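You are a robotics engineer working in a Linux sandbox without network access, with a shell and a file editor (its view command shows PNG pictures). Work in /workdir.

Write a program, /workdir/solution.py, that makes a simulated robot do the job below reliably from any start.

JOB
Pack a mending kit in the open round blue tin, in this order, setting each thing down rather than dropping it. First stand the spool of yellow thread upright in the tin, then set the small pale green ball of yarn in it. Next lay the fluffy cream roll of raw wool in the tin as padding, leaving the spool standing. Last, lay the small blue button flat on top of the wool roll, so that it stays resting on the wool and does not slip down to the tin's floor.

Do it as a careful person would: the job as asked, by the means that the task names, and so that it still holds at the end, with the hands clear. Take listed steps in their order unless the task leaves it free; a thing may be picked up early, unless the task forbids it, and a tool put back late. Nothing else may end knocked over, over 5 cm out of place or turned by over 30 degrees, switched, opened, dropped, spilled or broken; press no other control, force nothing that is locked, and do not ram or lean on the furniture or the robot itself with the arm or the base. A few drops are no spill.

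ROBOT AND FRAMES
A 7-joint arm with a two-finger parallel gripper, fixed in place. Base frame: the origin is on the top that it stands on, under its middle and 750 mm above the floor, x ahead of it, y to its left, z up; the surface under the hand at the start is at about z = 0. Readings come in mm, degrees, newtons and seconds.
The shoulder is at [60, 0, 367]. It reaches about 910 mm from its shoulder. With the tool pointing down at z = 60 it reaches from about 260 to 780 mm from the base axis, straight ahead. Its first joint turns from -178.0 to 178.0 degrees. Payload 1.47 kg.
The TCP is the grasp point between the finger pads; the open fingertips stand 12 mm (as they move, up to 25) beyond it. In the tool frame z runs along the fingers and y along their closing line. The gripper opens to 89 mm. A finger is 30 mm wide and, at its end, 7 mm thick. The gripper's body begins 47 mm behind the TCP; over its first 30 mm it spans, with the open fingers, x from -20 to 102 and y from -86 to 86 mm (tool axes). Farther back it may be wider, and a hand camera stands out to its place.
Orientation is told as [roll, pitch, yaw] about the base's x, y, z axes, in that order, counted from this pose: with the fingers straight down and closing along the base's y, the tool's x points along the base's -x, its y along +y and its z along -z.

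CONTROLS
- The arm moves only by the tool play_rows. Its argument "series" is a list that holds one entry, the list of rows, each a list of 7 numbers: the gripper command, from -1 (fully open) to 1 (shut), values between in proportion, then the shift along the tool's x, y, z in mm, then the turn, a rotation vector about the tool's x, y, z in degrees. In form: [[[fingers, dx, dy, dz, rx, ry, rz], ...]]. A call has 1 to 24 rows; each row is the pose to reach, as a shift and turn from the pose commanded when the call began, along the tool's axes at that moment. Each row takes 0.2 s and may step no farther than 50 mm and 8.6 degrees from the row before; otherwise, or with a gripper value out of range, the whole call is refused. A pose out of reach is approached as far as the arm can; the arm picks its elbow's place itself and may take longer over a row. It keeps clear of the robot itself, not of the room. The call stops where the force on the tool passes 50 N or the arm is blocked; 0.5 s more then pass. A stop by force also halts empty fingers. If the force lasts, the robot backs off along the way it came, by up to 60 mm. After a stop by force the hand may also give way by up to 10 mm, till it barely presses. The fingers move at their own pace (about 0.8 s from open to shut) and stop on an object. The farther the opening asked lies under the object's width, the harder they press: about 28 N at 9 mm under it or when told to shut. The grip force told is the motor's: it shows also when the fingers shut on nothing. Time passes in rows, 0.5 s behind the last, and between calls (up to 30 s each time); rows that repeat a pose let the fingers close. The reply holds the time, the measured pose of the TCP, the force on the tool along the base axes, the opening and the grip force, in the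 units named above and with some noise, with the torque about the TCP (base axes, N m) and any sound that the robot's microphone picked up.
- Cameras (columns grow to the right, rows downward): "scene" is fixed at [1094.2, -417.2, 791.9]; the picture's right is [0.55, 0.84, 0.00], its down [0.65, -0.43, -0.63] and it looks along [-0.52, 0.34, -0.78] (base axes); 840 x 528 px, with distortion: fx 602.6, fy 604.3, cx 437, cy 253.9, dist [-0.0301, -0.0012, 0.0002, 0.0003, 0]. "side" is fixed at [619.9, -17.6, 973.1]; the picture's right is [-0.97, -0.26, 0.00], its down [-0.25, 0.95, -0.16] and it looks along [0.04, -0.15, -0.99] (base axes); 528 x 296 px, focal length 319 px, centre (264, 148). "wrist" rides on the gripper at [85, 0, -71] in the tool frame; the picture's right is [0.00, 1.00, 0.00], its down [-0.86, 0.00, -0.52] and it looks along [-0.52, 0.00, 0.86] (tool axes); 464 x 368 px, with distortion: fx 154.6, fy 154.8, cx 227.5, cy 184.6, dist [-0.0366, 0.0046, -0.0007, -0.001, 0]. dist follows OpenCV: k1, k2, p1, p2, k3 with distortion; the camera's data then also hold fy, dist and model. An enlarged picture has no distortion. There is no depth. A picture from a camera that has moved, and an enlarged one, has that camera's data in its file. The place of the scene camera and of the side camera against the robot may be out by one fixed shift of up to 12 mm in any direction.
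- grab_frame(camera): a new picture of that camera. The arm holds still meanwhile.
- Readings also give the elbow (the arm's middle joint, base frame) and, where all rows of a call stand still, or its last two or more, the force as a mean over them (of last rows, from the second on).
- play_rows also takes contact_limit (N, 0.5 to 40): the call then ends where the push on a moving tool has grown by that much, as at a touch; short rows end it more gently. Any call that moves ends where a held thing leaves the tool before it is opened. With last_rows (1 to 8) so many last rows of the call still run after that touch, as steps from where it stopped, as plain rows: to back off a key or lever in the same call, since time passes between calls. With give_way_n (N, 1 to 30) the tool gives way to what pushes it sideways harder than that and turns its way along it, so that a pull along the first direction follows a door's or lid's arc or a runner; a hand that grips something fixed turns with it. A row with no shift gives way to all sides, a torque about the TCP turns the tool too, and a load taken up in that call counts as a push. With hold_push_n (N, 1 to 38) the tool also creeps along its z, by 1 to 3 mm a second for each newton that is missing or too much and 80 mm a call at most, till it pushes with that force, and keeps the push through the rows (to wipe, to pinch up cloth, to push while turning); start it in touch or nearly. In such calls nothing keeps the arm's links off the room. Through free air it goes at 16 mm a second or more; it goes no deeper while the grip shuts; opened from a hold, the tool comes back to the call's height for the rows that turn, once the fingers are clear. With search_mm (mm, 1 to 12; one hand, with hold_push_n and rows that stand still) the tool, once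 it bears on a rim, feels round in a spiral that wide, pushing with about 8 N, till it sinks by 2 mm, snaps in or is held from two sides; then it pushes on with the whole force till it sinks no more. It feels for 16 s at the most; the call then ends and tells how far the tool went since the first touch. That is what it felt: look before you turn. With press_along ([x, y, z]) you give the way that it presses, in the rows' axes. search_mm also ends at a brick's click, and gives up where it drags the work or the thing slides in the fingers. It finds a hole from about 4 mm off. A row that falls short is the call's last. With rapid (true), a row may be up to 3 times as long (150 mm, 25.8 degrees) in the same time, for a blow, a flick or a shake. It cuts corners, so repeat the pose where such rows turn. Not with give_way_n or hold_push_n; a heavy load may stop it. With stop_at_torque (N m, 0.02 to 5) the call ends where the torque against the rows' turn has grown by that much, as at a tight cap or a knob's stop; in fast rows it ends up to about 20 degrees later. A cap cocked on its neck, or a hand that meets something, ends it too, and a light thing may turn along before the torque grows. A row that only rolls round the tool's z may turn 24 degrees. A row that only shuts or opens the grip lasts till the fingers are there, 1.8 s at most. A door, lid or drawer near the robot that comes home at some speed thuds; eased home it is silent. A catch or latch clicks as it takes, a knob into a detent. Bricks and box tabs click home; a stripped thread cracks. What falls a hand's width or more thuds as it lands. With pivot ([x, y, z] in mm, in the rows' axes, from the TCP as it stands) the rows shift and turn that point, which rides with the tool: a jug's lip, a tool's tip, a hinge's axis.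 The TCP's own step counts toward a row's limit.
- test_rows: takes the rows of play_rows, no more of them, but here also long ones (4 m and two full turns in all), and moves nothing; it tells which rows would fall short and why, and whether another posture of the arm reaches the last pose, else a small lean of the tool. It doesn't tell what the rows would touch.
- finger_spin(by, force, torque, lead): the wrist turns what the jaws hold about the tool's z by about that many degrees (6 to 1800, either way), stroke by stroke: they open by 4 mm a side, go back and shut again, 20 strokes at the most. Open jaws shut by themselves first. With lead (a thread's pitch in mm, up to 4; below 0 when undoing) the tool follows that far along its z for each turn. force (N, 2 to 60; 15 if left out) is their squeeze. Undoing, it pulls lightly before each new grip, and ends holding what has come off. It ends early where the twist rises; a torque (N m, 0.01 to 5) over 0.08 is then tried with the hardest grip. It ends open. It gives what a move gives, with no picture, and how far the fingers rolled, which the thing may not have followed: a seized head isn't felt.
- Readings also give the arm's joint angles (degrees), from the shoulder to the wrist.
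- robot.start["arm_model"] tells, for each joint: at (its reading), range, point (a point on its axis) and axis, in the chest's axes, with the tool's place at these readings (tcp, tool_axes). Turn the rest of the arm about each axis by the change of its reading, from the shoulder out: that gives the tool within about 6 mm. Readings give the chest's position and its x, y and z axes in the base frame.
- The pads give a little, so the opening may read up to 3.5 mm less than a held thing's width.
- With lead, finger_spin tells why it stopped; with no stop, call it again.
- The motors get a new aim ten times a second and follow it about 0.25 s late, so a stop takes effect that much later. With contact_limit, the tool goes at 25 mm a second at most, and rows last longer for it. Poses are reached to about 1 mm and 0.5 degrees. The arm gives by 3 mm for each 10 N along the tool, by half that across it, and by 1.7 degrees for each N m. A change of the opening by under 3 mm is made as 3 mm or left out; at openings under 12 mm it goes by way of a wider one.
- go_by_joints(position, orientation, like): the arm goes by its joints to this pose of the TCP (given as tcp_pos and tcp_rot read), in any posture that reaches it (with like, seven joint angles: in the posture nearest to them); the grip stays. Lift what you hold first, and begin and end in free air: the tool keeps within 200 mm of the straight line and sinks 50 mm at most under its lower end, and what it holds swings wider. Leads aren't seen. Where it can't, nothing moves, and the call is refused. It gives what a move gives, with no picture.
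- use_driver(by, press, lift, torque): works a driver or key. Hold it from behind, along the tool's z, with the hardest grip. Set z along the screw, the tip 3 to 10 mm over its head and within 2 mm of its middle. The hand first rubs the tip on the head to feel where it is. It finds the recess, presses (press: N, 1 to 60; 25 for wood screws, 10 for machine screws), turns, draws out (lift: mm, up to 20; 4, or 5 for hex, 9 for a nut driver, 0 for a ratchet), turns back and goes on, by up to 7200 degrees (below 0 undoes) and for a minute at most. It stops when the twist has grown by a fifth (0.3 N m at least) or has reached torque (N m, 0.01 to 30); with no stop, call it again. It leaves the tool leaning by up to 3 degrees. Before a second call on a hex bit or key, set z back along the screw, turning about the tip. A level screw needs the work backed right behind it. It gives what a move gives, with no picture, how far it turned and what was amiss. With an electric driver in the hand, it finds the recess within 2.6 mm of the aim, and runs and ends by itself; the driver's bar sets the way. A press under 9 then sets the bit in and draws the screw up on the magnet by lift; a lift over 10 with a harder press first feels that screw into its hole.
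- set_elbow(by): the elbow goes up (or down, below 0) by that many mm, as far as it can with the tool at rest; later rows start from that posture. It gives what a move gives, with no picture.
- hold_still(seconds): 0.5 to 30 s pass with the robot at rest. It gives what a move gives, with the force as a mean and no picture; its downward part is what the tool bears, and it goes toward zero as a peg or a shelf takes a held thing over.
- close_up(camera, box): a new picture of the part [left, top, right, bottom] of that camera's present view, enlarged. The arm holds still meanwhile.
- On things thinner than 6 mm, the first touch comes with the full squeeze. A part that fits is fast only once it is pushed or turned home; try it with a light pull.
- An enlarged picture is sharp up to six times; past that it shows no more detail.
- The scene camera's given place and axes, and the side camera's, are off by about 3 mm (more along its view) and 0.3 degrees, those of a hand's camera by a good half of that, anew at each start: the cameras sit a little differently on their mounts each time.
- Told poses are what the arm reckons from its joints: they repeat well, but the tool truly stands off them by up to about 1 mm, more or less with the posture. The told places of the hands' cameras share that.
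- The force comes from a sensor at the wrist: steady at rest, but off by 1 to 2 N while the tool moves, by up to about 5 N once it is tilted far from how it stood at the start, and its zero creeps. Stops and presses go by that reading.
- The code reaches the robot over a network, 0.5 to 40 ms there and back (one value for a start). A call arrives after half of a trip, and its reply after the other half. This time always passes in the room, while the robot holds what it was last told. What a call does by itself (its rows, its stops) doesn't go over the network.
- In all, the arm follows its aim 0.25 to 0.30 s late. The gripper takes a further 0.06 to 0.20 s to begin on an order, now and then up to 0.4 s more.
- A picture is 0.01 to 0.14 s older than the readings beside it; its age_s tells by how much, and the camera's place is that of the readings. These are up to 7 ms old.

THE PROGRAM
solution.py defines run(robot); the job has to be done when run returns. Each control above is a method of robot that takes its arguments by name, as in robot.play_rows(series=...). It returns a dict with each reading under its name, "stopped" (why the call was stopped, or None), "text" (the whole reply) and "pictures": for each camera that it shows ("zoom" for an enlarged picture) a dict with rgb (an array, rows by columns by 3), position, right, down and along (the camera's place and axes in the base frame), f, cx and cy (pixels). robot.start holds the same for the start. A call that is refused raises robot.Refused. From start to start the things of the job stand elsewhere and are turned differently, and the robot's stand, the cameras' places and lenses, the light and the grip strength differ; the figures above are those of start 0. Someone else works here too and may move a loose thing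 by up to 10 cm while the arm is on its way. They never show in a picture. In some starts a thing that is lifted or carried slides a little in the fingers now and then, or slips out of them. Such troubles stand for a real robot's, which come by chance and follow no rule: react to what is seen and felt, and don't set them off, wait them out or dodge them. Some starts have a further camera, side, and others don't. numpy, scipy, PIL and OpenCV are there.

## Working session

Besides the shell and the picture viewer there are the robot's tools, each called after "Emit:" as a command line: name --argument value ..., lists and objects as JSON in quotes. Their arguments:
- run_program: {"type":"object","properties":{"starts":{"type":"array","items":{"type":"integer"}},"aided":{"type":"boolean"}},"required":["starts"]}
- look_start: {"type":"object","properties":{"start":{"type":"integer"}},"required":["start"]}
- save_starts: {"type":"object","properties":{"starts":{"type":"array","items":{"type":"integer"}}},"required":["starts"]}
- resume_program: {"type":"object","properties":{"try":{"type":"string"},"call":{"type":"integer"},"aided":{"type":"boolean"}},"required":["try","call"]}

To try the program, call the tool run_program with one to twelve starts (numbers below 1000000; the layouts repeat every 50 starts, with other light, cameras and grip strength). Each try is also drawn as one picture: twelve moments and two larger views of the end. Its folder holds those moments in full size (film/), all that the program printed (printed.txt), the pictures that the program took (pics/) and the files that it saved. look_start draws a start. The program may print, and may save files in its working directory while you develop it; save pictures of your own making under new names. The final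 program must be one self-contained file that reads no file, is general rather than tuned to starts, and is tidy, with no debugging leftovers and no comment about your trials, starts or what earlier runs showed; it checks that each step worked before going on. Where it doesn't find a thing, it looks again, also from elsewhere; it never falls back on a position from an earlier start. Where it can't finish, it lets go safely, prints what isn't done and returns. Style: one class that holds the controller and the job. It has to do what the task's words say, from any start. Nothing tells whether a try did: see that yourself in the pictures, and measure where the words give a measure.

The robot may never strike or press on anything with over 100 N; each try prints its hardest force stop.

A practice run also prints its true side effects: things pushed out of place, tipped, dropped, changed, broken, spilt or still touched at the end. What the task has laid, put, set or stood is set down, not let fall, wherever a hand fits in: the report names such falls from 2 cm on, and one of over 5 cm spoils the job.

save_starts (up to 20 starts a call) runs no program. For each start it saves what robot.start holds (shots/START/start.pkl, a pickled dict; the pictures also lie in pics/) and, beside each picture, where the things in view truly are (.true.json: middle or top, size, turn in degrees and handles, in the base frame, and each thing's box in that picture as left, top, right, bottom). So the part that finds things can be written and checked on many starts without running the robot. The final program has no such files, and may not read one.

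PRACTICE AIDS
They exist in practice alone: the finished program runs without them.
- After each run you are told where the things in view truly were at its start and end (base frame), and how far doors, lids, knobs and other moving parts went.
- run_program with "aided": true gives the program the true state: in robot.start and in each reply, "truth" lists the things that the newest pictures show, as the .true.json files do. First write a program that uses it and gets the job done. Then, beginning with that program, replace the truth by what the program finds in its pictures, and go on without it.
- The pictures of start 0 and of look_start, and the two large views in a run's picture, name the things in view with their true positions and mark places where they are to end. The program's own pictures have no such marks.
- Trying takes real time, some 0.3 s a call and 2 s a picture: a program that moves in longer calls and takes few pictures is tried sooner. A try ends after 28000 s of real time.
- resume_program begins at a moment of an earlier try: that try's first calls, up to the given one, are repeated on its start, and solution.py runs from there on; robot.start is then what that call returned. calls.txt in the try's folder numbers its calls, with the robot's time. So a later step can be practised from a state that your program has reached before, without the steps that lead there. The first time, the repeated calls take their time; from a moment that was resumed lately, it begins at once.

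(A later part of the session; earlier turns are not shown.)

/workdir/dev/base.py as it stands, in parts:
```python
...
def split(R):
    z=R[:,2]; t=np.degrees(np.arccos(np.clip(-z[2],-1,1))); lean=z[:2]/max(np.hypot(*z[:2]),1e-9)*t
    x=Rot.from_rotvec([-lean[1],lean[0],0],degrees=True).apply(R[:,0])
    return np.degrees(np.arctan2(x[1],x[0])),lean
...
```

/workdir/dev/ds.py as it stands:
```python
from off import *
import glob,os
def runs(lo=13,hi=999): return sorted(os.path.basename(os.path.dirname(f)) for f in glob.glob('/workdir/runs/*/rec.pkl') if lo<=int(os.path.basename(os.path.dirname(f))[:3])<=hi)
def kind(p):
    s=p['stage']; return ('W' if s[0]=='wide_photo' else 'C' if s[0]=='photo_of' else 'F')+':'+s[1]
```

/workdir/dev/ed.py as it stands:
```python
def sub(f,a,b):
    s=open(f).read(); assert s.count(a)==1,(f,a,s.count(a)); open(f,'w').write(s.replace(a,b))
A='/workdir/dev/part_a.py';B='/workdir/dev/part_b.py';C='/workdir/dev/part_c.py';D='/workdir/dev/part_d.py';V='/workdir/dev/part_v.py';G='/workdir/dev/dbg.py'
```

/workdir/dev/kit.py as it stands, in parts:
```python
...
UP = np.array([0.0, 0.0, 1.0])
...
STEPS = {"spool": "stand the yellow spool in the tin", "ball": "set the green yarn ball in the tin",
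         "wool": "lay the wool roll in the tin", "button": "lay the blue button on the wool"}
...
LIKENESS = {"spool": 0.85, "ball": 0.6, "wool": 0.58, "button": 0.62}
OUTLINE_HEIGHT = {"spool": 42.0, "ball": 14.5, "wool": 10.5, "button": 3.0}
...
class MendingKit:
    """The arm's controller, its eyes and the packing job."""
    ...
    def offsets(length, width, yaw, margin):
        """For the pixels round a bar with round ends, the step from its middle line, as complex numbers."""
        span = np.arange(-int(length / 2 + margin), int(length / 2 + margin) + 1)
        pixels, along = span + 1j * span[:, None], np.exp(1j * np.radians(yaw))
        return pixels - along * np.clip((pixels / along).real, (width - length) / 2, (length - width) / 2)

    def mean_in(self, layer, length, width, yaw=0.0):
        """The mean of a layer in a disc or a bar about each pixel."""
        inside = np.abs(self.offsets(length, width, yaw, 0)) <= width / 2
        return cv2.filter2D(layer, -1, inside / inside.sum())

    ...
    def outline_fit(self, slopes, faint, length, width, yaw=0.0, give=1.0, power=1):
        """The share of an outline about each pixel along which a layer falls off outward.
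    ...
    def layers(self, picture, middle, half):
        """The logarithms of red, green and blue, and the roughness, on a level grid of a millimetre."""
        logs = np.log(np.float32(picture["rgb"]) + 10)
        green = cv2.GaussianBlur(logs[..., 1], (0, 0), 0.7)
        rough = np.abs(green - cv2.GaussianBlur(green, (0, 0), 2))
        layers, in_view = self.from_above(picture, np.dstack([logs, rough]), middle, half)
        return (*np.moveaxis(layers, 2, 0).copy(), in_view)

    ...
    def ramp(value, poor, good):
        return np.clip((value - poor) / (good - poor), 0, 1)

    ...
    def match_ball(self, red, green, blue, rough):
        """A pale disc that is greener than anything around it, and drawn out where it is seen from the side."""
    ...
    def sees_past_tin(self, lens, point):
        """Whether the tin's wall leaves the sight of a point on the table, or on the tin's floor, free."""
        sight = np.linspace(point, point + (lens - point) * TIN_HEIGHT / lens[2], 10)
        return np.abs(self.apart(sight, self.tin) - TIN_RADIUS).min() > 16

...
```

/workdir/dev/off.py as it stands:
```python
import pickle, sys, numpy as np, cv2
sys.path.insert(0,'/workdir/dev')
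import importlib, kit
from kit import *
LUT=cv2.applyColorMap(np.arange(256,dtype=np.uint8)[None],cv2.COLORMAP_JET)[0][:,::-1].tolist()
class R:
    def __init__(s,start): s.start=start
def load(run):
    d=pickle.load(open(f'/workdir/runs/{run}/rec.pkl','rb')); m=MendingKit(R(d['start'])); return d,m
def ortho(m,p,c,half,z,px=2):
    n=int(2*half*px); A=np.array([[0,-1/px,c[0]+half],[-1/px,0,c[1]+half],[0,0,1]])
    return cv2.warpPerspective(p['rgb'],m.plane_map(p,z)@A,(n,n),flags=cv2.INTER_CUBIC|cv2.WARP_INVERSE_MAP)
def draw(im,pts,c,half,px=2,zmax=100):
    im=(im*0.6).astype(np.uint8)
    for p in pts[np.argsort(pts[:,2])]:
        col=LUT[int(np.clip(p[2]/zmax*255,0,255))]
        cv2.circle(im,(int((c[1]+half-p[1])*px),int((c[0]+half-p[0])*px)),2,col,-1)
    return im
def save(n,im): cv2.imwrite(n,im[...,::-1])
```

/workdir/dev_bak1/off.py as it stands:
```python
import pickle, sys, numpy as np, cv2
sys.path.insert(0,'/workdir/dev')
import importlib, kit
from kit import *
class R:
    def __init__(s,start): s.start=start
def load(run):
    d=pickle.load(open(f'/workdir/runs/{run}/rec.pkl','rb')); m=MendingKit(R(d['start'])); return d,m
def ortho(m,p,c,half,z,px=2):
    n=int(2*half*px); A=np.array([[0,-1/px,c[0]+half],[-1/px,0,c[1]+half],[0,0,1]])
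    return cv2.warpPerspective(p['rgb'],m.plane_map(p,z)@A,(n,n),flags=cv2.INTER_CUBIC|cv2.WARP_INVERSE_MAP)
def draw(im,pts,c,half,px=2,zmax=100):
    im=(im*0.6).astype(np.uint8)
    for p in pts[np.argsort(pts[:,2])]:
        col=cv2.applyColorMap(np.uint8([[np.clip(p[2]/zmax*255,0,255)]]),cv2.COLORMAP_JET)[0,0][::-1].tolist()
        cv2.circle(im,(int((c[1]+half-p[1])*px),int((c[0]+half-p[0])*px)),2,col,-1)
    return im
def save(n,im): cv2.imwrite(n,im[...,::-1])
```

```bash
cd /workdir; for s in 76 79; do echo == $s; cut -c1-170 runs/029_start$s/log.txt | tail -32; ls runs/029_start$s/pics | tr '\n' ' '; echo; done; cat dev/show.py; cat dev/dbg.py
```

```text
== 76
191.1   spot ball pic 34 15 NONE cpu 0.1
193.6   spot ball pic 35 130 [504.8 388.4   4. ] 0 sure n 1 cpu 0.5
193.6   spot ball pic 36 15 NONE cpu 0.1
193.6   spot ball pic 0 400 [321.9 646.    0. ] 115 sure n 1 cpu 2.4
199.3   spot ball pic 37 130 NONE cpu 0.5
201.7   spot ball pic 38 130 NONE cpu 0.6
204.3   spot ball pic 39 130 NONE cpu 0.6
213.7   spot ball pic 40 130 NONE cpu 0.5
216.6   spot ball pic 41 400 [504.7 388.7   4. ] -2 sure n 1 cpu 2.8
221.6   spot ball pic 42 400 [644.4 437.6   0. ] 1  n 1 cpu 2.9
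226.4   spot ball pic 43 130 NONE cpu 0.6
228.8   spot ball pic 44 130 [645.3 436.4   0. ] 0  n 1 cpu 0.6
228.8   spot ball pic 45 15 NONE cpu 0.1
231.7   spot ball pic 46 130 [641.3 440.6   0. ] 0  n 1 cpu 0.6
231.7   spot ball pic 47 15 NONE cpu 0.1
234.5   spot ball pic 48 130 NONE cpu 0.6
237.0   spot ball pic 49 400 NONE cpu 3.3
243.1   spot ball pic 50 400 [503.8 389.6   4. ] -3 sure n 1 cpu 3.5
249.6   spot ball pic 51 400 [640.7 439.6   0. ] 1  n 2 cpu 3.1
254.9   spot ball pic 52 130 [651.9 217.    0. ] -3  n 1 cpu 0.6
254.9   spot ball pic 53 15 NONE cpu 0.2
257.5   spot ball pic 54 130 NONE cpu 0.6
260.2   spot ball pic 55 130 NONE cpu 0.6
262.8   spot ball pic 56 130 NONE cpu 0.5
266.8   spot ball pic 57 400 NONE cpu 3.1
272.9   spot ball pic 58 400 [504.7 386.9   4. ] 1 sure n 2 cpu 2.7
277.7   spot ball pic 59 130 [652.5 216.9   0. ] 31  n 1 cpu 0.6
277.7   spot ball pic 60 15 NONE cpu 0.1
280.3   spot ball pic 61 130 NONE cpu 0.6
283.0   spot ball pic 62 130 NONE cpu 0.6
285.6   spot ball pic 63 130 NONE cpu 0.6
289.4   spot ball pic 64 400 [503.3 390.1   4. ] 1 sure n 1 cpu 3.0
000_scene.json 000_scene.png 000_side.json 000_side.png 000_wrist.json 000_wrist.png 004_zoom.json 004_zoom.png 007_zoom.json 007_zoom.png 011_zoom.json 011_zoom.png 014_zoom.json 014_zoom.png 015_zoom.json 015_zoom.png 017_zoom.json 017_zoom.png 018_zoom.json 018_zoom.png 020_zoom.json 020_zoom.png 021_zoom.json 021_zoom.png 024_zoom.json 024_zoom.png 026_zoom.json 026_zoom.png 028_zoom.json 028_zoom.png 034_zoom.json 034_zoom.png 046_zoom.json 046_zoom.png 061_zoom.json 061_zoom.png 062_zoom.json 062_zoom.png 066_zoom.json 066_zoom.png 067_zoom.json 067_zoom.png 069_zoom.json 069_zoom.png 070_zoom.json 070_zoom.png 072_zoom.json 072_zoom.png 073_zoom.json 073_zoom.png 081_zoom.json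 081_zoom.png 083_zoom.json 083_zoom.png 085_zoom.json 085_zoom.png 091_zoom.json 091_zoom.png 103_zoom.json 103_zoom.png 121_zoom.json 121_zoom.png 122_zoom.json 122_zoom.png 124_zoom.json 124_zoom.png 125_zoom.json 125_zoom.png 127_zoom.json 127_zoom.png 128_zoom.json 128_zoom.png 131_zoom.json 131_zoom.png 132_zoom.json 132_zoom.png 134_zoom.json 134_zoom.png 135_zoom.json 135_zoom.png 137_zoom.json 137_zoom.png 140_zoom.json 140_zoom.png 142_zoom.json 142_zoom.png 149_zoom.json 149_zoom.png 151_zoom.json 151_zoom.png 153_zoom.json 153_zoom.png 156_zoom.json 156_zoom.png 158_zoom.json 158_zoom.png 159_zoom.json 159_zoom.png 161_zoom.json 161_zoom.png 162_zoom.json 162_zoom.png 164_zoom.json 164_zoom.png 166_zoom.json 166_zoom.png 169_zoom.json 169_zoom.png 171_zoom.json 171_zoom.png 173_zoom.json 173_zoom.png 174_zoom.json 174_zoom.png 177_zoom.json 177_zoom.png 179_zoom.json 179_zoom.png 181_zoom.json 181_zoom.png 183_zoom.json 183_zoom.png 186_zoom.json 186_zoom.png 188_zoom.json 188_zoom.png 189_zoom.json 189_zoom.png 191_zoom.json 191_zoom.png 193_zoom.json 193_zoom.png 195_zoom.json 195_zoom.png 198_zoom.json 198_zoom.png 
== 79
103.5   spot ball pic 17 15 [322.5 652.3   0. ] 0 sure n 1 cpu 0.1
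120.2 way ball yaw-out 72 lean 32 gap 52 cost 2.5 total 2.9 least 7.4 spare 37 [326.9 648.5  32. ] lift 40 back 0 cpu 3.3 [7234, 54]
137.0   spot ball pic 25 10 [316.7 654.    0. ] 3 sure n 1 cpu 0.1
145.7 PICK ball True gap 24.0 
145.7 way ball yaw-out -100 lean 32 gap 47 cost 0.9 total 0.9 least 9.4 spare 87 [499.5 390.9  36. ] lift 40 back 0 cpu 1.8 [7234, 54]
160.3   tin pic 26 110 [471.7 426.8   0. ] err None
170.6 touch 0.5
174.1 PUT ball True [502.5 385.9   4. ] 
187.5   tin pic 27 130 [470.4 430.    0. ] err None
187.5   spot spool pic 28 90 [425.2 466.    4. ] 0 sure n 1 cpu 0.1
187.5   spot ball pic 28 90 NONE cpu 0.5
187.5 INSPECT ['spool']
189.9   spot ball pic 29 130 [501.9 386.3   4. ] 0 sure n 1 cpu 0.5
189.9   spot ball pic 30 15 NONE cpu 0.1
192.3   spot ball pic 31 130 [501.7 387.    4. ] 0 sure n 1 cpu 0.5
192.3   spot ball pic 32 15 NONE cpu 0.1
195.0   spot ball pic 33 130 NONE cpu 0.5
197.2   spot ball pic 34 130 [501.9 386.3   4. ] 0 sure n 1 cpu 0.5
197.2   spot ball pic 35 15 NONE cpu 0.1
197.2   spot ball pic 0 400 [318.3 650.    0. ] 1 sure n 1 cpu 2.5
202.9   spot ball pic 36 130 NONE cpu 0.5
205.2   spot ball pic 37 130 NONE cpu 0.5
207.8   spot ball pic 38 130 NONE cpu 0.6
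217.2   spot ball pic 39 130 NONE cpu 0.5
220.1   spot ball pic 40 400 [501.1 386.8   4. ] 1 sure n 1 cpu 2.7
225.0   spot ball pic 41 400 NONE cpu 2.6
229.8   spot ball pic 42 400 NONE cpu 2.9
235.5   spot ball pic 43 400 [499.9 388.    4. ] -1 sure n 1 cpu 3.0
241.5   spot ball pic 44 400 NONE cpu 3.1
247.3   spot ball pic 45 400 NONE cpu 2.8
253.1   spot ball pic 46 400 [501.9 385.7   4. ] 0 sure n 1 cpu 2.9
258.8   spot ball pic 47 400 [499.  387.6   4. ] 0 sure n 1 cpu 3.3
000_scene.json 000_scene.png 000_side.json 000_side.png 000_wrist.json 000_wrist.png 008_zoom.json 008_zoom.png 010_zoom.json 010_zoom.png 014_zoom.json 014_zoom.png 017_zoom.json 017_zoom.png 018_zoom.json 018_zoom.png 020_zoom.json 020_zoom.png 021_zoom.json 021_zoom.png 023_zoom.json 023_zoom.png 024_zoom.json 024_zoom.png 027_zoom.json 027_zoom.png 029_zoom.json 029_zoom.png 031_zoom.json 031_zoom.png 037_zoom.json 037_zoom.png 049_zoom.json 049_zoom.png 064_zoom.json 064_zoom.png 065_zoom.json 065_zoom.png 068_zoom.json 068_zoom.png 069_zoom.json 069_zoom.png 071_zoom.json 071_zoom.png 072_zoom.json 072_zoom.png 074_zoom.json 074_zoom.png 075_zoom.json 075_zoom.png 083_zoom.json 083_zoom.png 085_zoom.json 085_zoom.png 087_zoom.json 087_zoom.png 093_zoom.json 093_zoom.png 105_zoom.json 105_zoom.png 123_zoom.json 123_zoom.png 124_zoom.json 124_zoom.png 126_zoom.json 126_zoom.png 127_zoom.json 127_zoom.png 129_zoom.json 129_zoom.png 130_zoom.json 130_zoom.png 133_zoom.json 133_zoom.png 135_zoom.json 135_zoom.png 136_zoom.json 136_zoom.png 138_zoom.json 138_zoom.png 140_zoom.json 140_zoom.png 143_zoom.json 143_zoom.png 150_zoom.json 150_zoom.png 152_zoom.json 152_zoom.png 154_zoom.json 154_zoom.png 157_zoom.json 157_zoom.png 159_zoom.json 159_zoom.png 161_zoom.json 161_zoom.png 164_zoom.json 164_zoom.png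 166_zoom.json 166_zoom.png 168_zoom.json 168_zoom.png 
from ds import *
# show.py run cols idx...
d,m=load(sys.argv[1]); cols=int(sys.argv[2]); idx=list(map(int,sys.argv[3:]))
ims=[]
for i in idx:
    im=np.zeros((374,464,3),np.uint8); r=d['pics'][i]['rgb'][:374,:464]; im[:r.shape[0],:r.shape[1]]=r
    cv2.putText(im,f"{i} {kind(d['pics'][i])}",(4,14),0,0.5,(0,255,255),1); ims.append(im)
while len(ims)%cols: ims.append(ims[0]*0)
save('/workdir/dev/m1.png',np.vstack([np.hstack(ims[k:k+cols]) for k in range(0,len(ims),cols)]))


import pickle, time
NAMES={'spool':'thread spool','ball':'small green yarn ball','wool':'roll of raw wool','button':'button','tin':'bobbin tin'}
class Debug(MendingKit):
    def __init__(s,robot):
        super().__init__(robot); s.pics=[]; s.joints=[]; s.true={}; s.log=[]; s.calls=[]; s.learn(robot.start); s.stage=''
    def learn(s,o):
        for k,n in NAMES.items():
            c=[t for t in o.get('truth',[]) if t['name']==n]
            if k=='spool' and k in s.true:
                if not hasattr(s,'others'): pass
                tin=s.tin0; a=np.radians(tin['yaw']); R=np.array([[np.cos(a),np.sin(a)],[-np.sin(a),np.cos(a)]])
                c=[t for t in c if min(np.hypot(*(R@(np.array(t['centre'][:2])-tin['centre'][:2])-q)) for q in ((170,5),(170,105)))>3 or t['centre'][2]>24]
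            if c and k in s.true and not (s.held and s.held['name']==k) and np.linalg.norm(np.subtract(c[0]['centre'],s.true[k]['centre']))>3: s.say('MOVED',k,s.true[k]['centre'],c[0]['centre'],c[0].get('tilt'),'tcp',s.state['tcp_pos'])
            if c: s.true[k]=c[0]
        if not hasattr(s,'tin0') and 'tin' in s.true: s.tin0=s.true['tin']
    def say(s,*a):
        s.log.append(' '.join(str(np.round(x,1) if isinstance(x,(np.ndarray,float)) else x) for x in (s.state['time_s'],)+a))
    def play(s,path,**k):
        ok=super().play(path,**k); s.learn(s.state)
        import sys; f=sys._getframe(1); st=[]
        while f and len(st)<4: st.append(f.f_code.co_name); f=f.f_back
        s.joints.append('%.1f %s %s %s'%(s.state['time_s'],np.round(s.state['joint angles']).astype(int).tolist(),np.round(s.state['tcp_pos']).astype(int).tolist(),'/'.join(st[1:])))
        if s.held and s.held['name'] in s.true and any(t['name']==NAMES[s.held['name']] for t in s.state.get('truth',[])):
            t=s.true[s.held['name']]; p,a=s.pose(); rel=a.T@(t['centre']-p); t=dict(t,tilt=(t.get('tilt') or 0) if s.way else 0)
            if getattr(s,'rel',None) is not None and (np.linalg.norm(rel-s.rel[0])>2.5 or abs((t.get('tilt') or 0)-s.rel[1])>3): s.say('SLIDE',s.held['name'],s.rel[0],'->',rel,'tilt',s.rel[1],t.get('tilt'),'gap',s.state['finger_gap'],'tcp',p)
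            s.rel=(rel,t.get('tilt') or 0)
        if not s.held: s.rel=None
        if s.state['stopped']:
            if not(k.get('contact_limit')==2.0 and 'changed by' in s.state['stopped']): s.say('STOP',s.state['tcp_pos'],s.state['force'],s.state['stopped'][:60])
        elif 'out of reach' in s.state['text']: s.say('SHORT',[l for l in s.state['text'].split('\n') if 'out of reach' in l][0][-110:])
        return ok
    def photo(s,box):
        o=s.robot.close_up(camera='wrist',box=[int(b) for b in box]); s.learn(o); p=o['pictures']['zoom']; p=dict(p,position=p['position']-s.lens_error@[p['right'],p['down']])
        import sys; f=sys._getframe(1); st=[]
        while f and len(st)<4: st.append(f.f_code.co_name); f=f.f_back
        p.update(truth=dict(s.true),stage=st,tcp=s.pose(),gap=s.state['finger_gap'],idx=len(s.pics),held=s.held and s.held['name'],item=s.stage,time=s.state['time_s']); s.pics.append(p); return p
    def as_thing(s,name):
        t=s.true.get(name)
        if not t: return None
        c=np.array(t['centre'],float); lying=name=='spool' and t['tilt']>45
        z=c[2]-(14 if lying else SIZE[name][2]/2); z=0 if z<2 else 4 if z<8 else z
        return dict(at=c*LEVEL+z*UP,yaw=t.get('yaw',0),lying=lying)
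    def sightings(s,name,picture,near,reach):
        t=s.as_thing(name); t0=time.process_time(); f=super().sightings(name,picture,near,reach); r=f[0] if f else None
        s.say('  spot',name,'pic',picture.get('idx'),reach,*([r['at'],round(r['yaw']),'sure'*bool(r['sure']),'n',len(f)] if r else ['NONE']),*(['err',(r['at']-t['at'])[:2]] if r and t else ['true',t['at']] if t else []),'cpu',time.process_time()-t0)
        return f
    def spot_tin(s,picture,near,reach,**k):
        t=s.true.get('tin'); t=None if not t else np.array(t['centre'])*LEVEL
        r=super().spot_tin(picture,near,reach,**k)
        s.say('  tin pic',picture.get('idx'),reach,'NONE' if r is None else r,'err',None if r is None or t is None else (r-t)[:2])
        return r
    def true_up_camera(s):
        super().true_up_camera(); s.say('  lens error',s.lens_error)
    def map_clutter(s,name,thing,wide,close):
        super().map_clutter(name,thing,wide,close); s.calls.append(('map',name,thing,wide['idx'],s.clutter,s.tall))
    def tall_things(s,point):
        s.tall=super().tall_things(point); return s.tall
    def find(s,name):
        s.stage=name; return super().find(name)
    def best_way(s,options,clouds,**k):
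        t=time.process_time(); w=super().best_way(options,clouds,**k)
        if w:
            y,l=s.yaw_and_lean(w['axes'])
            s.say('way',s.stage,'yaw-out %.0f lean %.0f gap %.0f cost %.1f total %.1f least %.1f spare %.0f'%(s.wrapped(y-s.outward(w['point'])),np.linalg.norm(l),w['gap'],w['cost'],w['total'],w['least'],s.spare_reach(w['point'],w['axes'])),w['point'],'lift %.0f back %.0f'%(w['corners'][1][2]-w['point'][2],np.linalg.norm(w['corners'][2]-w['corners'][1])),'cpu %.1f'%(time.process_time()-t),[len(c) for c in clouds])
        else: s.say('NO WAY')
        return w
    def pick(s,name,thing):
        r=super().pick(name,thing); s.say('PICK',name,r,'gap',s.state['finger_gap'],s.brief(name)); return r
    def brief(s,name):
        t=s.true.get(name); return (t['centre'],t.get('yaw'),t.get('tilt')) if t else ''
    def put(s,name):
        super().put(name); r=name in s.packed; s.say('PUT',s.stage,r,s.packed.get(s.stage,{}).get('at'),s.brief(s.stage)); return r
    def touch_down(s,point,*a,**k):
        r=super().touch_down(point,*a,**k); s.say('touch',None if r is None else r-point[2]); return r
    def inspect(s):
        r=super().inspect(); s.say('INSPECT',list(s.packed)); return r
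def run(robot):
    d=Debug(robot)
    try: d.run()
    finally:
        open('joints.txt','w').write('\n'.join(d.joints)+'\n'); open('log.txt','w').write('\n'.join(d.log)+'\n'); pickle.dump(dict(pics=d.pics,calls=d.calls,start=robot.start),open('rec.pkl','wb'))
```

```bash
cd /workdir/dev; cat ds.py; python3 - <<'E'
from ds import *
ims=[]
for r,idx in (('029_start76',(29,30,31,32)),('029_start79',(28,29,30,32))):
    d,m=load(r)
    for i in idx:
        im=np.zeros((374,464,3),np.uint8); q=d['pics'][i]['rgb'][:374,:464]; im[:q.shape[0],:q.shape[1]]=q
        cv2.putText(im,f"{r} {i} {kind(d['pics'][i])}",(4,14),0,0.5,(0,255,255),1); ims.append(im)
save('/workdir/dev/m1.png',np.vstack([np.hstack(ims[k:k+4]) for k in (0,4)]))
E
grep -n -E "PUT ball" -A6 ../runs/029_start76/log.txt | cut -c1-120
```

```text
from off import *
import glob,os
def runs(lo=13,hi=999): return sorted(os.path.basename(os.path.dirname(f)) for f in glob.glob('/workdir/runs/*/rec.pkl') if lo<=int(os.path.basename(os.path.dirname(f))[:3])<=hi)
def kind(p):
    s=p['stage']; return ('W' if s[0]=='wide_photo' else 'C' if s[0]=='photo_of' else 'F')+':'+s[1]
29:170.0 PUT ball True [504.3 386.5   4. ] 
30-183.5   tin pic 27 130 [471.9 431.    0. ] err None
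31-183.5   spot spool pic 28 90 [427.4 467.4   4. ] 0 sure n 1 cpu 0.1
32-183.5   spot ball pic 28 90 NONE cpu 0.4
33-183.5 INSPECT ['spool']
34-185.8   spot ball pic 29 130 [504.6 388.5   4. ] 1 sure n 1 cpu 0.5
35-185.8   spot ball pic 30 15 NONE cpu 0.1
```

View /workdir/dev/m1.png

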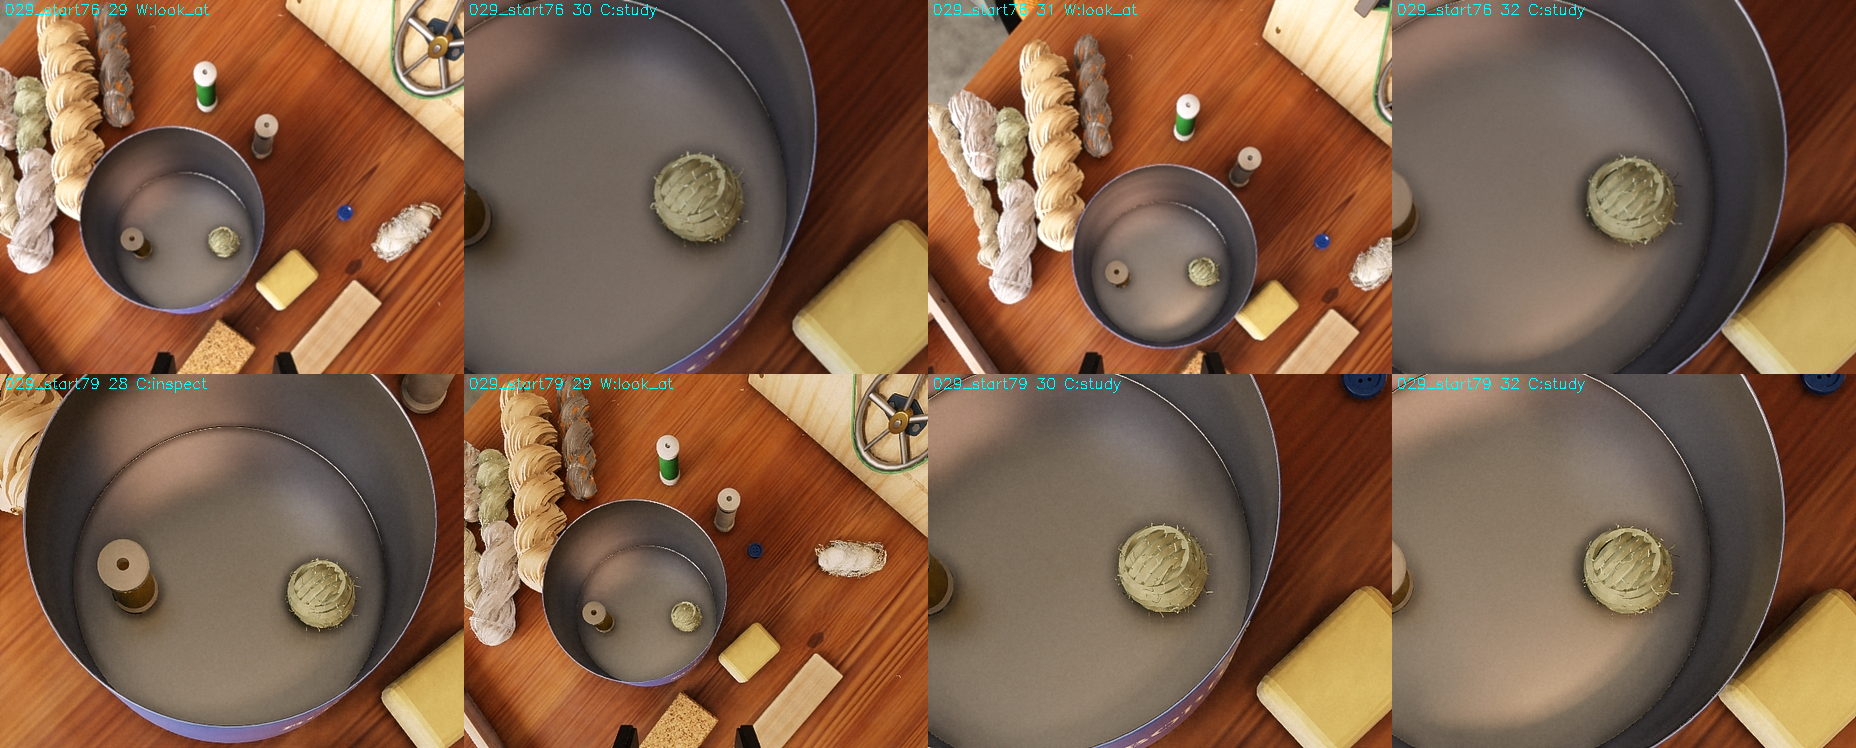

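```bash
cd /workdir/dev; cat off.py; cat > z1.py <<'E'
from ds import *
for r,idx,at in (('029_start76',(28,29,30,31,32),(504,387)),('029_start79',(28,29,30,32),(503,386))):
    d,m=load(r)
    for i in idx:
        p=d['pics'][i]
        mid=np.array([*at,4+14.5])
        red,green,blue,rough,iv=m.layers(p,mid,70)
        greenness = 2 * green - 1.25 * red - 0.75 * blue
        ring = np.uint8(np.abs(np.abs(m.offsets(0, 0, 0, 31)) - 30) < 1)
        a=m.mean_in(greenness, 26, 26); b=cv2.dilate(m.mean_in(greenness, 10, 10), ring)
        pale = m.mean_in(m.ramp(np.abs(green - blue) + 2 * np.abs(red - green), 1.0, 0.7), 36, 36)
        slopes = m.slopes(4 * green - 3 * red, 1.3)
        f=np.array([m.outline_fit(slopes, 0.04, length, 41, yaw, give=1.2) for length, yaw in ((41, 0), (47, 0), (47, 45), (47, 90), (47, 135))]).max(0)
        w=f[62:79,62:79]; k=np.unravel_index(w.argmax(),w.shape); k=(k[0]+62,k[1]+62)
        print(r,i,kind(p),k,'fit %.2f pale %.2f in %.3f ring %.3f'%(f[k],pale[k],a[k],b[k]), 'score %.2f'%np.array(m.match_ball(red,green,blue,rough)).max(0)[62:79,62:79].max())
E
timeout 200 python3 z1.py
```

```text
import pickle, sys, numpy as np, cv2
sys.path.insert(0,'/workdir/dev')
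import importlib, kit
from kit import *
LUT=cv2.applyColorMap(np.arange(256,dtype=np.uint8)[None],cv2.COLORMAP_JET)[0][:,::-1].tolist()
class R:
    def __init__(s,start): s.start=start
def load(run):
    d=pickle.load(open(f'/workdir/runs/{run}/rec.pkl','rb')); m=MendingKit(R(d['start'])); return d,m
def ortho(m,p,c,half,z,px=2):
    n=int(2*half*px); A=np.array([[0,-1/px,c[0]+half],[-1/px,0,c[1]+half],[0,0,1]])
    return cv2.warpPerspective(p['rgb'],m.plane_map(p,z)@A,(n,n),flags=cv2.INTER_CUBIC|cv2.WARP_INVERSE_MAP)
def draw(im,pts,c,half,px=2,zmax=100):
    im=(im*0.6).astype(np.uint8)
    for p in pts[np.argsort(pts[:,2])]:
        col=LUT[int(np.clip(p[2]/zmax*255,0,255))]
        cv2.circle(im,(int((c[1]+half-p[1])*px),int((c[0]+half-p[0])*px)),2,col,-1)
    return im
def save(n,im): cv2.imwrite(n,im[...,::-1])
029_start76 28 C:inspect (np.int64(71), np.int64(70)) fit 0.41 pale 1.00 in 0.117 ring -0.049 score 0.41
029_start76 29 W:look_at (np.int64(71), np.int64(71)) fit 0.49 pale 1.00 in 0.117 ring -0.054 score 0.49
029_start76 30 C:study (np.int64(71), np.int64(71)) fit 0.32 pale 0.99 in 0.120 ring -0.057 score 0.32
029_start76 31 W:look_at (np.int64(72), np.int64(71)) fit 0.49 pale 1.00 in 0.117 ring -0.067 score 0.49
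029_start76 32 C:study (np.int64(71), np.int64(71)) fit 0.41 pale 1.00 in 0.124 ring -0.063 score 0.41
029_start79 28 C:inspect (np.int64(70), np.int64(68)) fit 0.39 pale 0.93 in 0.140 ring -0.012 score 0.37
029_start79 29 W:look_at (np.int64(70), np.int64(69)) fit 0.50 pale 0.91 in 0.142 ring -0.020 score 0.46
029_start79 30 C:study (np.int64(70), np.int64(69)) fit 0.35 pale 0.93 in 0.143 ring -0.013 score 0.34
029_start79 32 C:study (np.int64(70), np.int64(69)) fit 0.40 pale 0.95 in 0.145 ring -0.024 score 0.40
```

```bash
cd /workdir/dev; ls; ls ../runs | wc -l; ls ../runs/029_start76; du -sh ../runs; df -h /workdir | tail -1; cat ../runs/029_start76/*.txt | grep -i -c truly
```

```text
base.py
build.sh
cache.pkl
cache.py
core.py
dbg.py
ds.py
e1.py
e2.py
e3.py
e4.py
e5.py
e6.py
e7.py
ed.py
errs.py
exp1.py
exp2.py
exp3.py
exp4.py
geo.py
kit.py
kit_before.py
lg.sh
m1.png
m2.png
mont.py
o1.txt
o2.txt
off.py
part_a.py
part_b.py
part_c.py
part_d.py
part_v.py
show.py
showv.py
st1.py
st2.py
st3.py
summ.py
t1.py
t2.py
t3.py
t4.py
v1.py
v2.py
v3.py
v4.py
v5.py
wool.pkl
x1.py
x2.py
x3.py
x4.py
x5.py
x6.py
x7.py
x8.py
x9.py
y1.py
y2.py
y3.py
y4.py
y5.py
y6.py
y7.py
yel.pkl
z1.py
108
calls.txt
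film
film.png
joints.txt
log.txt
pics
printed.txt
rec.pkl
solution.py
4.9G	../runs
/dev/vda        252G  6.7G   75G   9% /
0
```

```bash
cd /workdir/dev; cat > z2.py <<'E'
from ds import *
import sys
# collect in-tin inspect pictures with positions of the things (from the log's last known places)
out=[]
for r in runs(17):
    d,m=load(r)
    log=open(f'/workdir/runs/{r}/log.txt').read().split('\n')
    put={}
    import re
    for l in log:
        g=re.match(r'([\d.]+) PUT (\w+) True \[\s*([-\d.]+)\s+([-\d.]+)\s+([-\d.]+)',l)
        if g: put[g[2]]=(float(g[1]),np.array([float(g[k]) for k in (3,4,5)]))
    for p in d['pics']:
        if p['stage'][0]=='photo_of' and p['stage'][1]=='inspect' or (p['stage'][0]=='wide_photo' and p['stage'][2]=='inspect'):
            th={n:at for n,(t,at) in put.items() if t<p.get('time',0)}
            if th: out.append(dict(run=r,pic={k:v for k,v in p.items() if k!='truth'},things=th))
pickle.dump(out,open('intin.pkl','wb')); print(len(out),len({o['run'] for o in out}))
E
timeout 400 python3 z2.py
cat > z3.py <<'E'
from ds import *
data=pickle.load(open('intin.pkl','rb')); m=MendingKit(R({}))
res={}
for o in data:
    for n,at in o['things'].items():
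        if len(sys.argv)>1 and n not in sys.argv[1:]: continue
        mid=at+OUTLINE_HEIGHT[n]*UP
        *L,iv=m.layers(o['pic'],mid,70)
        s=np.array(getattr(m,'match_'+n)(*L)).max(0)[58:83,58:83].max()
        res.setdefault((n,kind(o['pic'])[0]),[]).append((round(float(s),2),o['run'],o['pic']['idx']))
for k,v in sorted(res.items()):
    v.sort(); print(k,len(v),'thr %.2f'%(0.75*LIKENESS[k[0]]),'pct',np.percentile([a[0] for a in v],[0,2,10,50,90]).round(2),v[:5])
E
timeout 500 python3 z3.py
```

```text
470 59
('ball', 'C') 176 thr 0.45 pct [0.38 0.55 0.6  0.71 0.76] [(0.38, '029_start79', 28), (0.41, '029_start76', 28), (0.52, '027_start73', 28), (0.54, '028_start60', 53), (0.55, '021_start28', 32)]
('ball', 'W') 176 thr 0.45 pct [0.52 0.61 0.66 0.75 0.79] [(0.52, '029_start79', 27), (0.55, '029_start76', 27), (0.6, '023_start83', 52), (0.6, '028_start59', 41), (0.62, '020_start19', 21)]
('button', 'C') 56 thr 0.46 pct [0.73 0.74 0.76 0.78 0.8 ] [(0.73, '028_start62', 56), (0.74, '028_start60', 75), (0.75, '020_start24', 42), (0.75, '023_start75', 54), (0.75, '029_start66', 54)]
('button', 'W') 56 thr 0.46 pct [0.63 0.65 0.68 0.72 0.76] [(0.63, '028_start62', 55), (0.65, '027_start67', 53), (0.66, '029_start66', 53), (0.67, '020_start19', 41), (0.67, '023_start75', 53)]
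('spool', 'C') 235 thr 0.64 pct [0.81 0.89 0.91 0.95 0.97] [(0.81, '017_start3', 12), (0.81, '017_start3', 22), (0.83, '017_start3', 32), (0.88, '017_start7', 12), (0.88, '017_start7', 42)]
('spool', 'W') 235 thr 0.64 pct [0.85 0.91 0.92 0.96 0.97] [(0.85, '017_start3', 11), (0.86, '017_start3', 21), (0.86, '017_start3', 31), (0.87, '028_start59', 41), (0.9, '028_start59', 67)]
('wool', 'C') 115 thr 0.43 pct [0.53 0.57 0.59 0.66 0.71] [(0.53, '028_start62', 43), (0.53, '028_start62', 56), (0.57, '021_start26', 32), (0.57, '021_start26', 42), (0.58, '028_start60', 53)]
('wool', 'W') 115 thr 0.43 pct [0.45 0.46 0.51 0.56 0.63] [(0.45, '021_start26', 41), (0.45, '028_start62', 42), (0.46, '028_start62', 55), (0.47, '021_start26', 31), (0.49, '028_start60', 52)]
```

```bash
cd /workdir/dev; cat > z4.py <<'E'
from ds import *
data=[o for o in pickle.load(open('intin.pkl','rb')) if 'ball' in o['things']]; m=MendingKit(R({}))
res={}
for o in data[::2][:400]+[o for o in data if o['run'][:11] in('029_start76','029_start79')]:
    at=o['things']['ball']; mid=at+14.5*UP
    red,green,blue,rough,iv=m.layers(o['pic'],mid,60)
    G=2*green-1.25*red-0.75*blue
    for nm,layer,faint in (('4g3r',4*green-3*red,0.04),('G.01',G,0.01),('G.005',G,0.005),('g+6(g-r)',7*green-6*red,0.04),('g+4G',green+4*G,0.04),('g+8G',green+8*G,0.06),('g-b',green-blue,0.01)):
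        sl=m.slopes(layer,1.3)
        for w in (35,38,41):
            f=m.outline_fit(sl,faint,w,w,0,give=1.2)[48:73,48:73].max()
            res.setdefault((nm,w),[]).append(f)
for k,v in res.items(): print(k,np.percentile(v,[0,2,10,50,90]).round(2))
E
timeout 500 python3 z4.py; head -50 e7.py; ls -la cache.pkl; cat cache.py
```

```text
('4g3r', 35) [0.46 0.48 0.5  0.57 0.63]
('4g3r', 38) [0.49 0.52 0.56 0.71 0.78]
('4g3r', 41) [0.4  0.54 0.65 0.75 0.79]
('G.01', 35) [0.37 0.4  0.43 0.49 0.55]
('G.01', 38) [0.46 0.5  0.55 0.62 0.69]
('G.01', 41) [0.56 0.61 0.68 0.72 0.75]
('G.005', 35) [0.45 0.48 0.52 0.58 0.66]
('G.005', 38) [0.58 0.62 0.66 0.74 0.8 ]
('G.005', 41) [0.68 0.73 0.78 0.83 0.85]
('g+6(g-r)', 35) [0.46 0.51 0.54 0.6  0.66]
('g+6(g-r)', 38) [0.49 0.53 0.58 0.72 0.8 ]
('g+6(g-r)', 41) [0.34 0.52 0.66 0.78 0.82]
('g+4G', 35) [0.52 0.53 0.58 0.65 0.7 ]
('g+4G', 38) [0.68 0.69 0.72 0.8  0.83]
('g+4G', 41) [0.75 0.79 0.81 0.84 0.86]
('g+8G', 35) [0.49 0.52 0.57 0.65 0.7 ]
('g+8G', 38) [0.68 0.71 0.73 0.79 0.83]
('g+8G', 41) [0.79 0.8  0.82 0.84 0.86]
('g-b', 35) [0.25 0.29 0.33 0.42 0.49]
('g-b', 38) [0.3  0.32 0.35 0.44 0.6 ]
('g-b', 41) [0.29 0.34 0.44 0.54 0.7 ]
from ed import *
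# ---- part a
sub(A,'''        centres = [thing["at"] + s * self.unit(thing["yaw"]) for s in np.arange(width - length, length - width + 1, 15) / 2]
        return np.vstack([self.circle(c, width / 2, thing["at"][2] + height * np.array([0.3, 0.65, 1])) for c in centres])
''','''        levels = thing["at"][2] + height * np.array([0.3, 0.65, 1])
        return np.vstack([self.circle(thing["at"] + shift * self.unit(thing["yaw"]), width / 2, levels)
                          for shift in np.arange(width - length, length - width + 1, 15) / 2])
''')
sub(A,'''        wall = [self.circle(self.tin, radius, np.linspace(5, TIN_HEIGHT, 9)) for radius in (TIN_RADIUS - TIN_WALL, TIN_RADIUS)]
''','''        wall = [self.circle(self.tin, TIN_RADIUS - inset, np.linspace(5, TIN_HEIGHT, 9)) for inset in (TIN_WALL, 0)]
''')
sub(A,'''        outside = self.clutter[np.hypot(*(self.clutter - self.tin)[:, :2].T) > TIN_RADIUS + 7]
        return np.vstack([*wall, outside[outside[:, 2] < 60], *inside.values()]), np.vstack([outside[outside[:, 2] >= 60], spool])
''','''        outside = self.clutter[self.apart(self.clutter, self.tin) > TIN_RADIUS + 7]
        tall = outside[:, 2] >= 60
        return np.vstack([*wall, outside[~tall], *inside.values()]), np.vstack([outside[tall], spool])
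''')
sub(A,'''        return np.hypot(*(one[:2] - other[:2]))
''','''        """The level distance between two points, or from many points to one."""
        return np.hypot(*(one - other).T[:2])
''')
sub(A,'''        legs = [(40, -axes[:, 2]), (14, -axes[:, 2])] + [(40, self.unit(yaw + a) + 0.3 * UP) for a in (180, 135, 225, 90, 270)]
''','''        legs = [(40, -axes[:, 2]), (14, -axes[:, 2])]
        legs += [(40, self.unit(yaw + side) + 0.3 * UP) for side in (180, 135, 225, 90, 270)]
''')
sub(A,'''    def wrist(point, axes):
''','''    def wrist(point, axes):
        """Where the wrist joint is when the TCP is at a pose."""
''')
sub(A,'''    def yaw_and_lean(self, axes):
''','''    def yaw_and_lean(self, axes):
        """The inverse of `leaned`."""
''')
sub(A,'''    def outward(self, point):
''','''    def outward(self, point):
        """The heading from the shoulder to a point."""
''')
sub(A,'''LIKENESS = {"spool": 0.85, "ball": 0.6, "wool": 0.58, "button": 0.62}
OUTLINE_HEIGHT''','''# Seeing them: the score of a sure match, and the height of the outline that is matched.
LIKENESS = {"spool": 0.85, "ball": 0.6, "wool": 0.58, "button": 0.62}
OUTLINE_HEIGHT''')
sub(A,'''TILTS = (-48,''','''# Taking them: the hand's tilts, and for each thing the least one that keeps the camera off the table.
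TILTS = (-48,''')
sub(A,'''# The robot: the tool's axes with the fingers down, and the lens in those axes.''','''# The robot: the tool's axes with the fingers down, the lens in those axes, and the arm's measures.''')
sub(A,'''FULL_GAP = 88.8
''','''FULL_GAP = 88.8
# The height of the TCP between places, and the heights of the lens for looking down.
''')
sub(A,'''# The things: (length, width, height), and the finger gaps at which each one is held.''','''# The tin; the things' length, width and height, and the finger gaps at which each one is held.''')
# ---- part b
-rw-r--r-- 1 agent agent 230871577 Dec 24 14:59 cache.pkl
from ds import *
out=[]
def proj(p,x):
    d=x-p['position']; z=d@p['along']; return np.array([p['cx']+p['f']*(d@p['right'])/z,p['cy']+p['f']*(d@p['down'])/z])
for r in runs():
    d,m=load(r)
    for p in d['pics']:
        k=kind(p)
        if 'tin' not in p['truth']: continue
        for name in STEPS:
            if p['held']==name or name not in p['truth']: continue
            T=p['truth'][name]; c=np.array(T['centre'],float); z=c[2]-SIZE[name][2]/2; z=0 if z<2 else 4 if z<8 else 25
            t=c*LEVEL+z*UP; m.tin=np.array(p['truth']['tin']['centre'])*LEVEL; intin=z>0
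            if k=='W:find_tin': near,reach=m.tin,400
            elif k=='C:inspect' and intin: near,reach=m.tin+z*UP,90
            elif k=='C:study' and p['item']==name: near,reach=t,80
            elif k=='C:pick' and p['item']==name: near,reach=t,30
            elif k=='W:study' and p['item']==name: near,reach=t,250
            else: continue
            u=proj(p,c)
            if not(15<u[0]<449 and 15<u[1]<359) or not m.sees_past_tin(p['position'],t+(10*UP if intin else 0)) and not intin: continue
            out.append(dict(run=r,k=k,name=name,p=p,t=t,yaw=T.get('yaw',0),near=near,reach=reach,tin=m.tin))
pickle.dump(out,open('/workdir/dev/cache.pkl','wb')); print(len(out))
```

```bash
cd /workdir/dev; cat > cache2.py <<'E'
from ds import *
import re
# samples for all things, from aided and unaided runs: places come from the run's own maps and puts
out=[]
def proj(p,x):
    d=x-p['position']; z=d@p['along']; return np.array([p['cx']+p['f']*(d@p['right'])/z,p['cy']+p['f']*(d@p['down'])/z])
for r in runs(17):
    d,m=load(r)
    log=open(f'/workdir/runs/{r}/log.txt').read().split('\n')
    tins=[re.search(r'tin pic \S+ 20 \[\s*([-\d.]+)\s+([-\d.]+)',l) for l in log]; tins=[[float(g[1]),float(g[2]),0] for g in tins if g]
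    if not tins: continue
    tin=np.mean(tins,0); m.tin=tin
    pics=[{k:v for k,v in p.items() if k!='truth'} for p in d['pics']]
    seen=set()
    for c in d['calls']:
        if c[0]!='map': continue
        name,thing,idx=c[1:4]; t=thing['at']
        add=[(pics[idx],t,250),(pics[idx+1],t,80)]
        if name not in seen and kind(pics[0])=='W:look_at': add.append((pics[0],tin,400))
        seen.add(name)
        for p in pics[idx+2:idx+12]:
            if kind(p)=='C:pick' and p['item']==name: add.append((p,t,30)); break
        for p,near,reach in add:
            u=proj(p,t)
            if 15<u[0]<449 and 15<u[1]<359 and m.sees_past_tin(p['position'],t):
                out.append(dict(run=r,k=kind(p)+str(reach),name=name,p=p,t=t,yaw=thing['yaw'],near=near,reach=reach,tin=tin))
    put={}
    for l in log:
        g=re.match(r'([\d.]+) PUT (\w+) True \[\s*([-\d.]+)\s+([-\d.]+)\s+([-\d.]+)',l)
        if g: put[g[2]]=(float(g[1]),np.array([float(g[k]) for k in (3,4,5)]))
    for p in pics:
        if p['stage'][0]=='photo_of' and p['stage'][1]=='inspect':
            for n in STEPS:
                there=n in put and put[n][0]<p.get('time',0)
                z=25 if n=='button' else 4
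                out.append(dict(run=r,k='inspect' if there else 'absent',name=n,p=p,t=put[n][1] if there else None,near=tin+z*UP,reach=90,tin=tin))
pickle.dump(out,open('/workdir/dev/cache2.pkl','wb')); print(len(out))
E
timeout 500 python3 cache2.py
cat > z5.py <<'E'
from ds import *
from multiprocessing import Pool
cv2.setNumThreads(1)
name=sys.argv[1]; data=[o for o in pickle.load(open('cache2.pkl','rb')) if o['name']==name]
class M(MendingKit):
    def ball(self, red, green, blue, rough, mix):
        greenness = 2 * green - 1.25 * red - 0.75 * blue
        ring = np.uint8(np.abs(np.abs(self.offsets(0, 0, 0, 31)) - 30) < 1)
        greener = self.mean_in(greenness, 26, 26) - cv2.dilate(self.mean_in(greenness, 10, 10), ring)
        pale = self.mean_in(self.ramp(np.abs(green - blue) + 2 * np.abs(red - green), 1.0, 0.7), 36, 36)
        slopes = self.slopes(mix[0]*red+mix[1]*green+mix[2]*blue, 1.3)
        weight = self.ramp(pale, 0.6, 0.94) * self.ramp(greener, -0.08, 0.05)
        return [self.outline_fit(slopes, 0.04, length, 41, yaw, give=1.2) * weight
                for length, yaw in ((41, 0), (47, 0), (47, 45), (47, 90), (47, 135))]
m=M(R({}))
V={'now':lambda L:getattr(m,'match_'+name)(*L)}
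if name=='ball' and len(sys.argv)>2: V.update({str(x):(lambda L,x=x:m.ball(*L,x)) for x in ((-5,9,-3),(-5,7.5,-1.5),(-4,6,-1))})
def one(o):
    mid=o['near']+OUTLINE_HEIGHT[name]*UP; reach=o['reach']
    *L,iv=m.layers(o['p'],mid,reach+55)
    off=m.offsets(0,0,0,reach+55); ok=iv*(np.abs(off)<=reach)
    if o['t'] is None: dist=np.abs(off)*0+999
    else: q=o['t']-o['near']; dist=np.abs(off-(q[0]+1j*q[1]))
    r={}
    for k,f in V.items():
        s=np.array(f(L)).max(0)*ok
        r[k]=(float((s*(dist<12)).max()),float((s*(dist>30)).max()))
    return r
with Pool(2) as P: res=P.map(one,data,8)
pickle.dump([(o['run'],o['k'],o['p']['idx'],r) for o,r in zip(data,res)],open(f'z5_{name}.pkl','wb'))
for kk in sorted({o['k'] for o in data}):
    for v in V:
        a=np.array([r[v] for o,r in zip(data,res) if o['k']==kk])
        print('%-14s %-16s n %3d true'%(kk,v,len(a)),np.percentile(a[:,0],[0,3,10,50]).round(2),'false',np.percentile(a[:,1],[50,90,97,100]).round(2))
E
timeout 560 python3 z5.py ball v
```

```text
1610
Still running in the background as job /tmp/bash_jobs.1000/8b88b4f8a5ae (pid 7059).
```

```bash
cd /workdir/dev; free -g | head -2; export OMP_NUM_THREADS=1 OPENBLAS_NUM_THREADS=1; sed -i 's/((-5,9,-3),(-5,7.5,-1.5),(-4,6,-1))/((-5,9,-3),(-5,7.5,-1.5))/' z5.py; (time timeout 1500 python3 z5.py ball v) 2>&1
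```

```text
               total        used        free      shared  buff/cache   available
Mem:               3           0           3           0           0           3
C:pick30       now              n  35 true [0.54 0.66 0.68 0.75] false [0. 0. 0. 0.]
C:pick30       (-5, 9, -3)      n  35 true [0.58 0.72 0.76 0.82] false [ 0. -0.  0.  0.]
C:pick30       (-5, 7.5, -1.5)  n  35 true [0.57 0.72 0.73 0.8 ] false [0. 0. 0. 0.]
C:study80      now              n  39 true [0.74 0.74 0.75 0.76] false [0.17 0.19 0.22 0.22]
C:study80      (-5, 9, -3)      n  39 true [0.81 0.81 0.81 0.83] false [0.16 0.18 0.22 0.22]
C:study80      (-5, 7.5, -1.5)  n  39 true [0.79 0.79 0.8  0.81] false [0.17 0.19 0.22 0.23]
W:look_at250   now              n  39 true [0.6  0.66 0.68 0.71] false [0.31 0.35 0.36 0.39]
W:look_at250   (-5, 9, -3)      n  39 true [0.67 0.74 0.76 0.8 ] false [0.31 0.35 0.36 0.39]
W:look_at250   (-5, 7.5, -1.5)  n  39 true [0.65 0.7  0.73 0.76] false [0.32 0.36 0.37 0.39]
W:look_at400   now              n  39 true [0.49 0.53 0.58 0.6 ] false [0.39 0.47 0.52 0.53]
W:look_at400   (-5, 9, -3)      n  39 true [0.57 0.62 0.66 0.7 ] false [0.39 0.43 0.46 0.48]
W:look_at400   (-5, 7.5, -1.5)  n  39 true [0.53 0.58 0.63 0.65] false [0.41 0.47 0.51 0.53]
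absent         now              n  65 true [ 0. -0.  0.  0.] false [0.2  0.23 0.25 0.35]
absent         (-5, 9, -3)      n  65 true [ 0. -0.  0.  0.] false [0.31 0.35 0.38 0.43]
absent         (-5, 7.5, -1.5)  n  65 true [0. 0. 0. 0.] false [0.24 0.29 0.31 0.41]
inspect        now              n 176 true [0.38 0.55 0.6  0.71] false [0.19 0.27 0.3  0.35]
inspect        (-5, 9, -3)      n 176 true [0.7  0.75 0.79 0.83] false [0.32 0.36 0.39 0.42]
inspect        (-5, 7.5, -1.5)  n 176 true [0.59 0.69 0.73 0.79] false [0.25 0.31 0.33 0.4 ]

real	8m7.497s
user	15m5.975s
sys	0m32.356s
```

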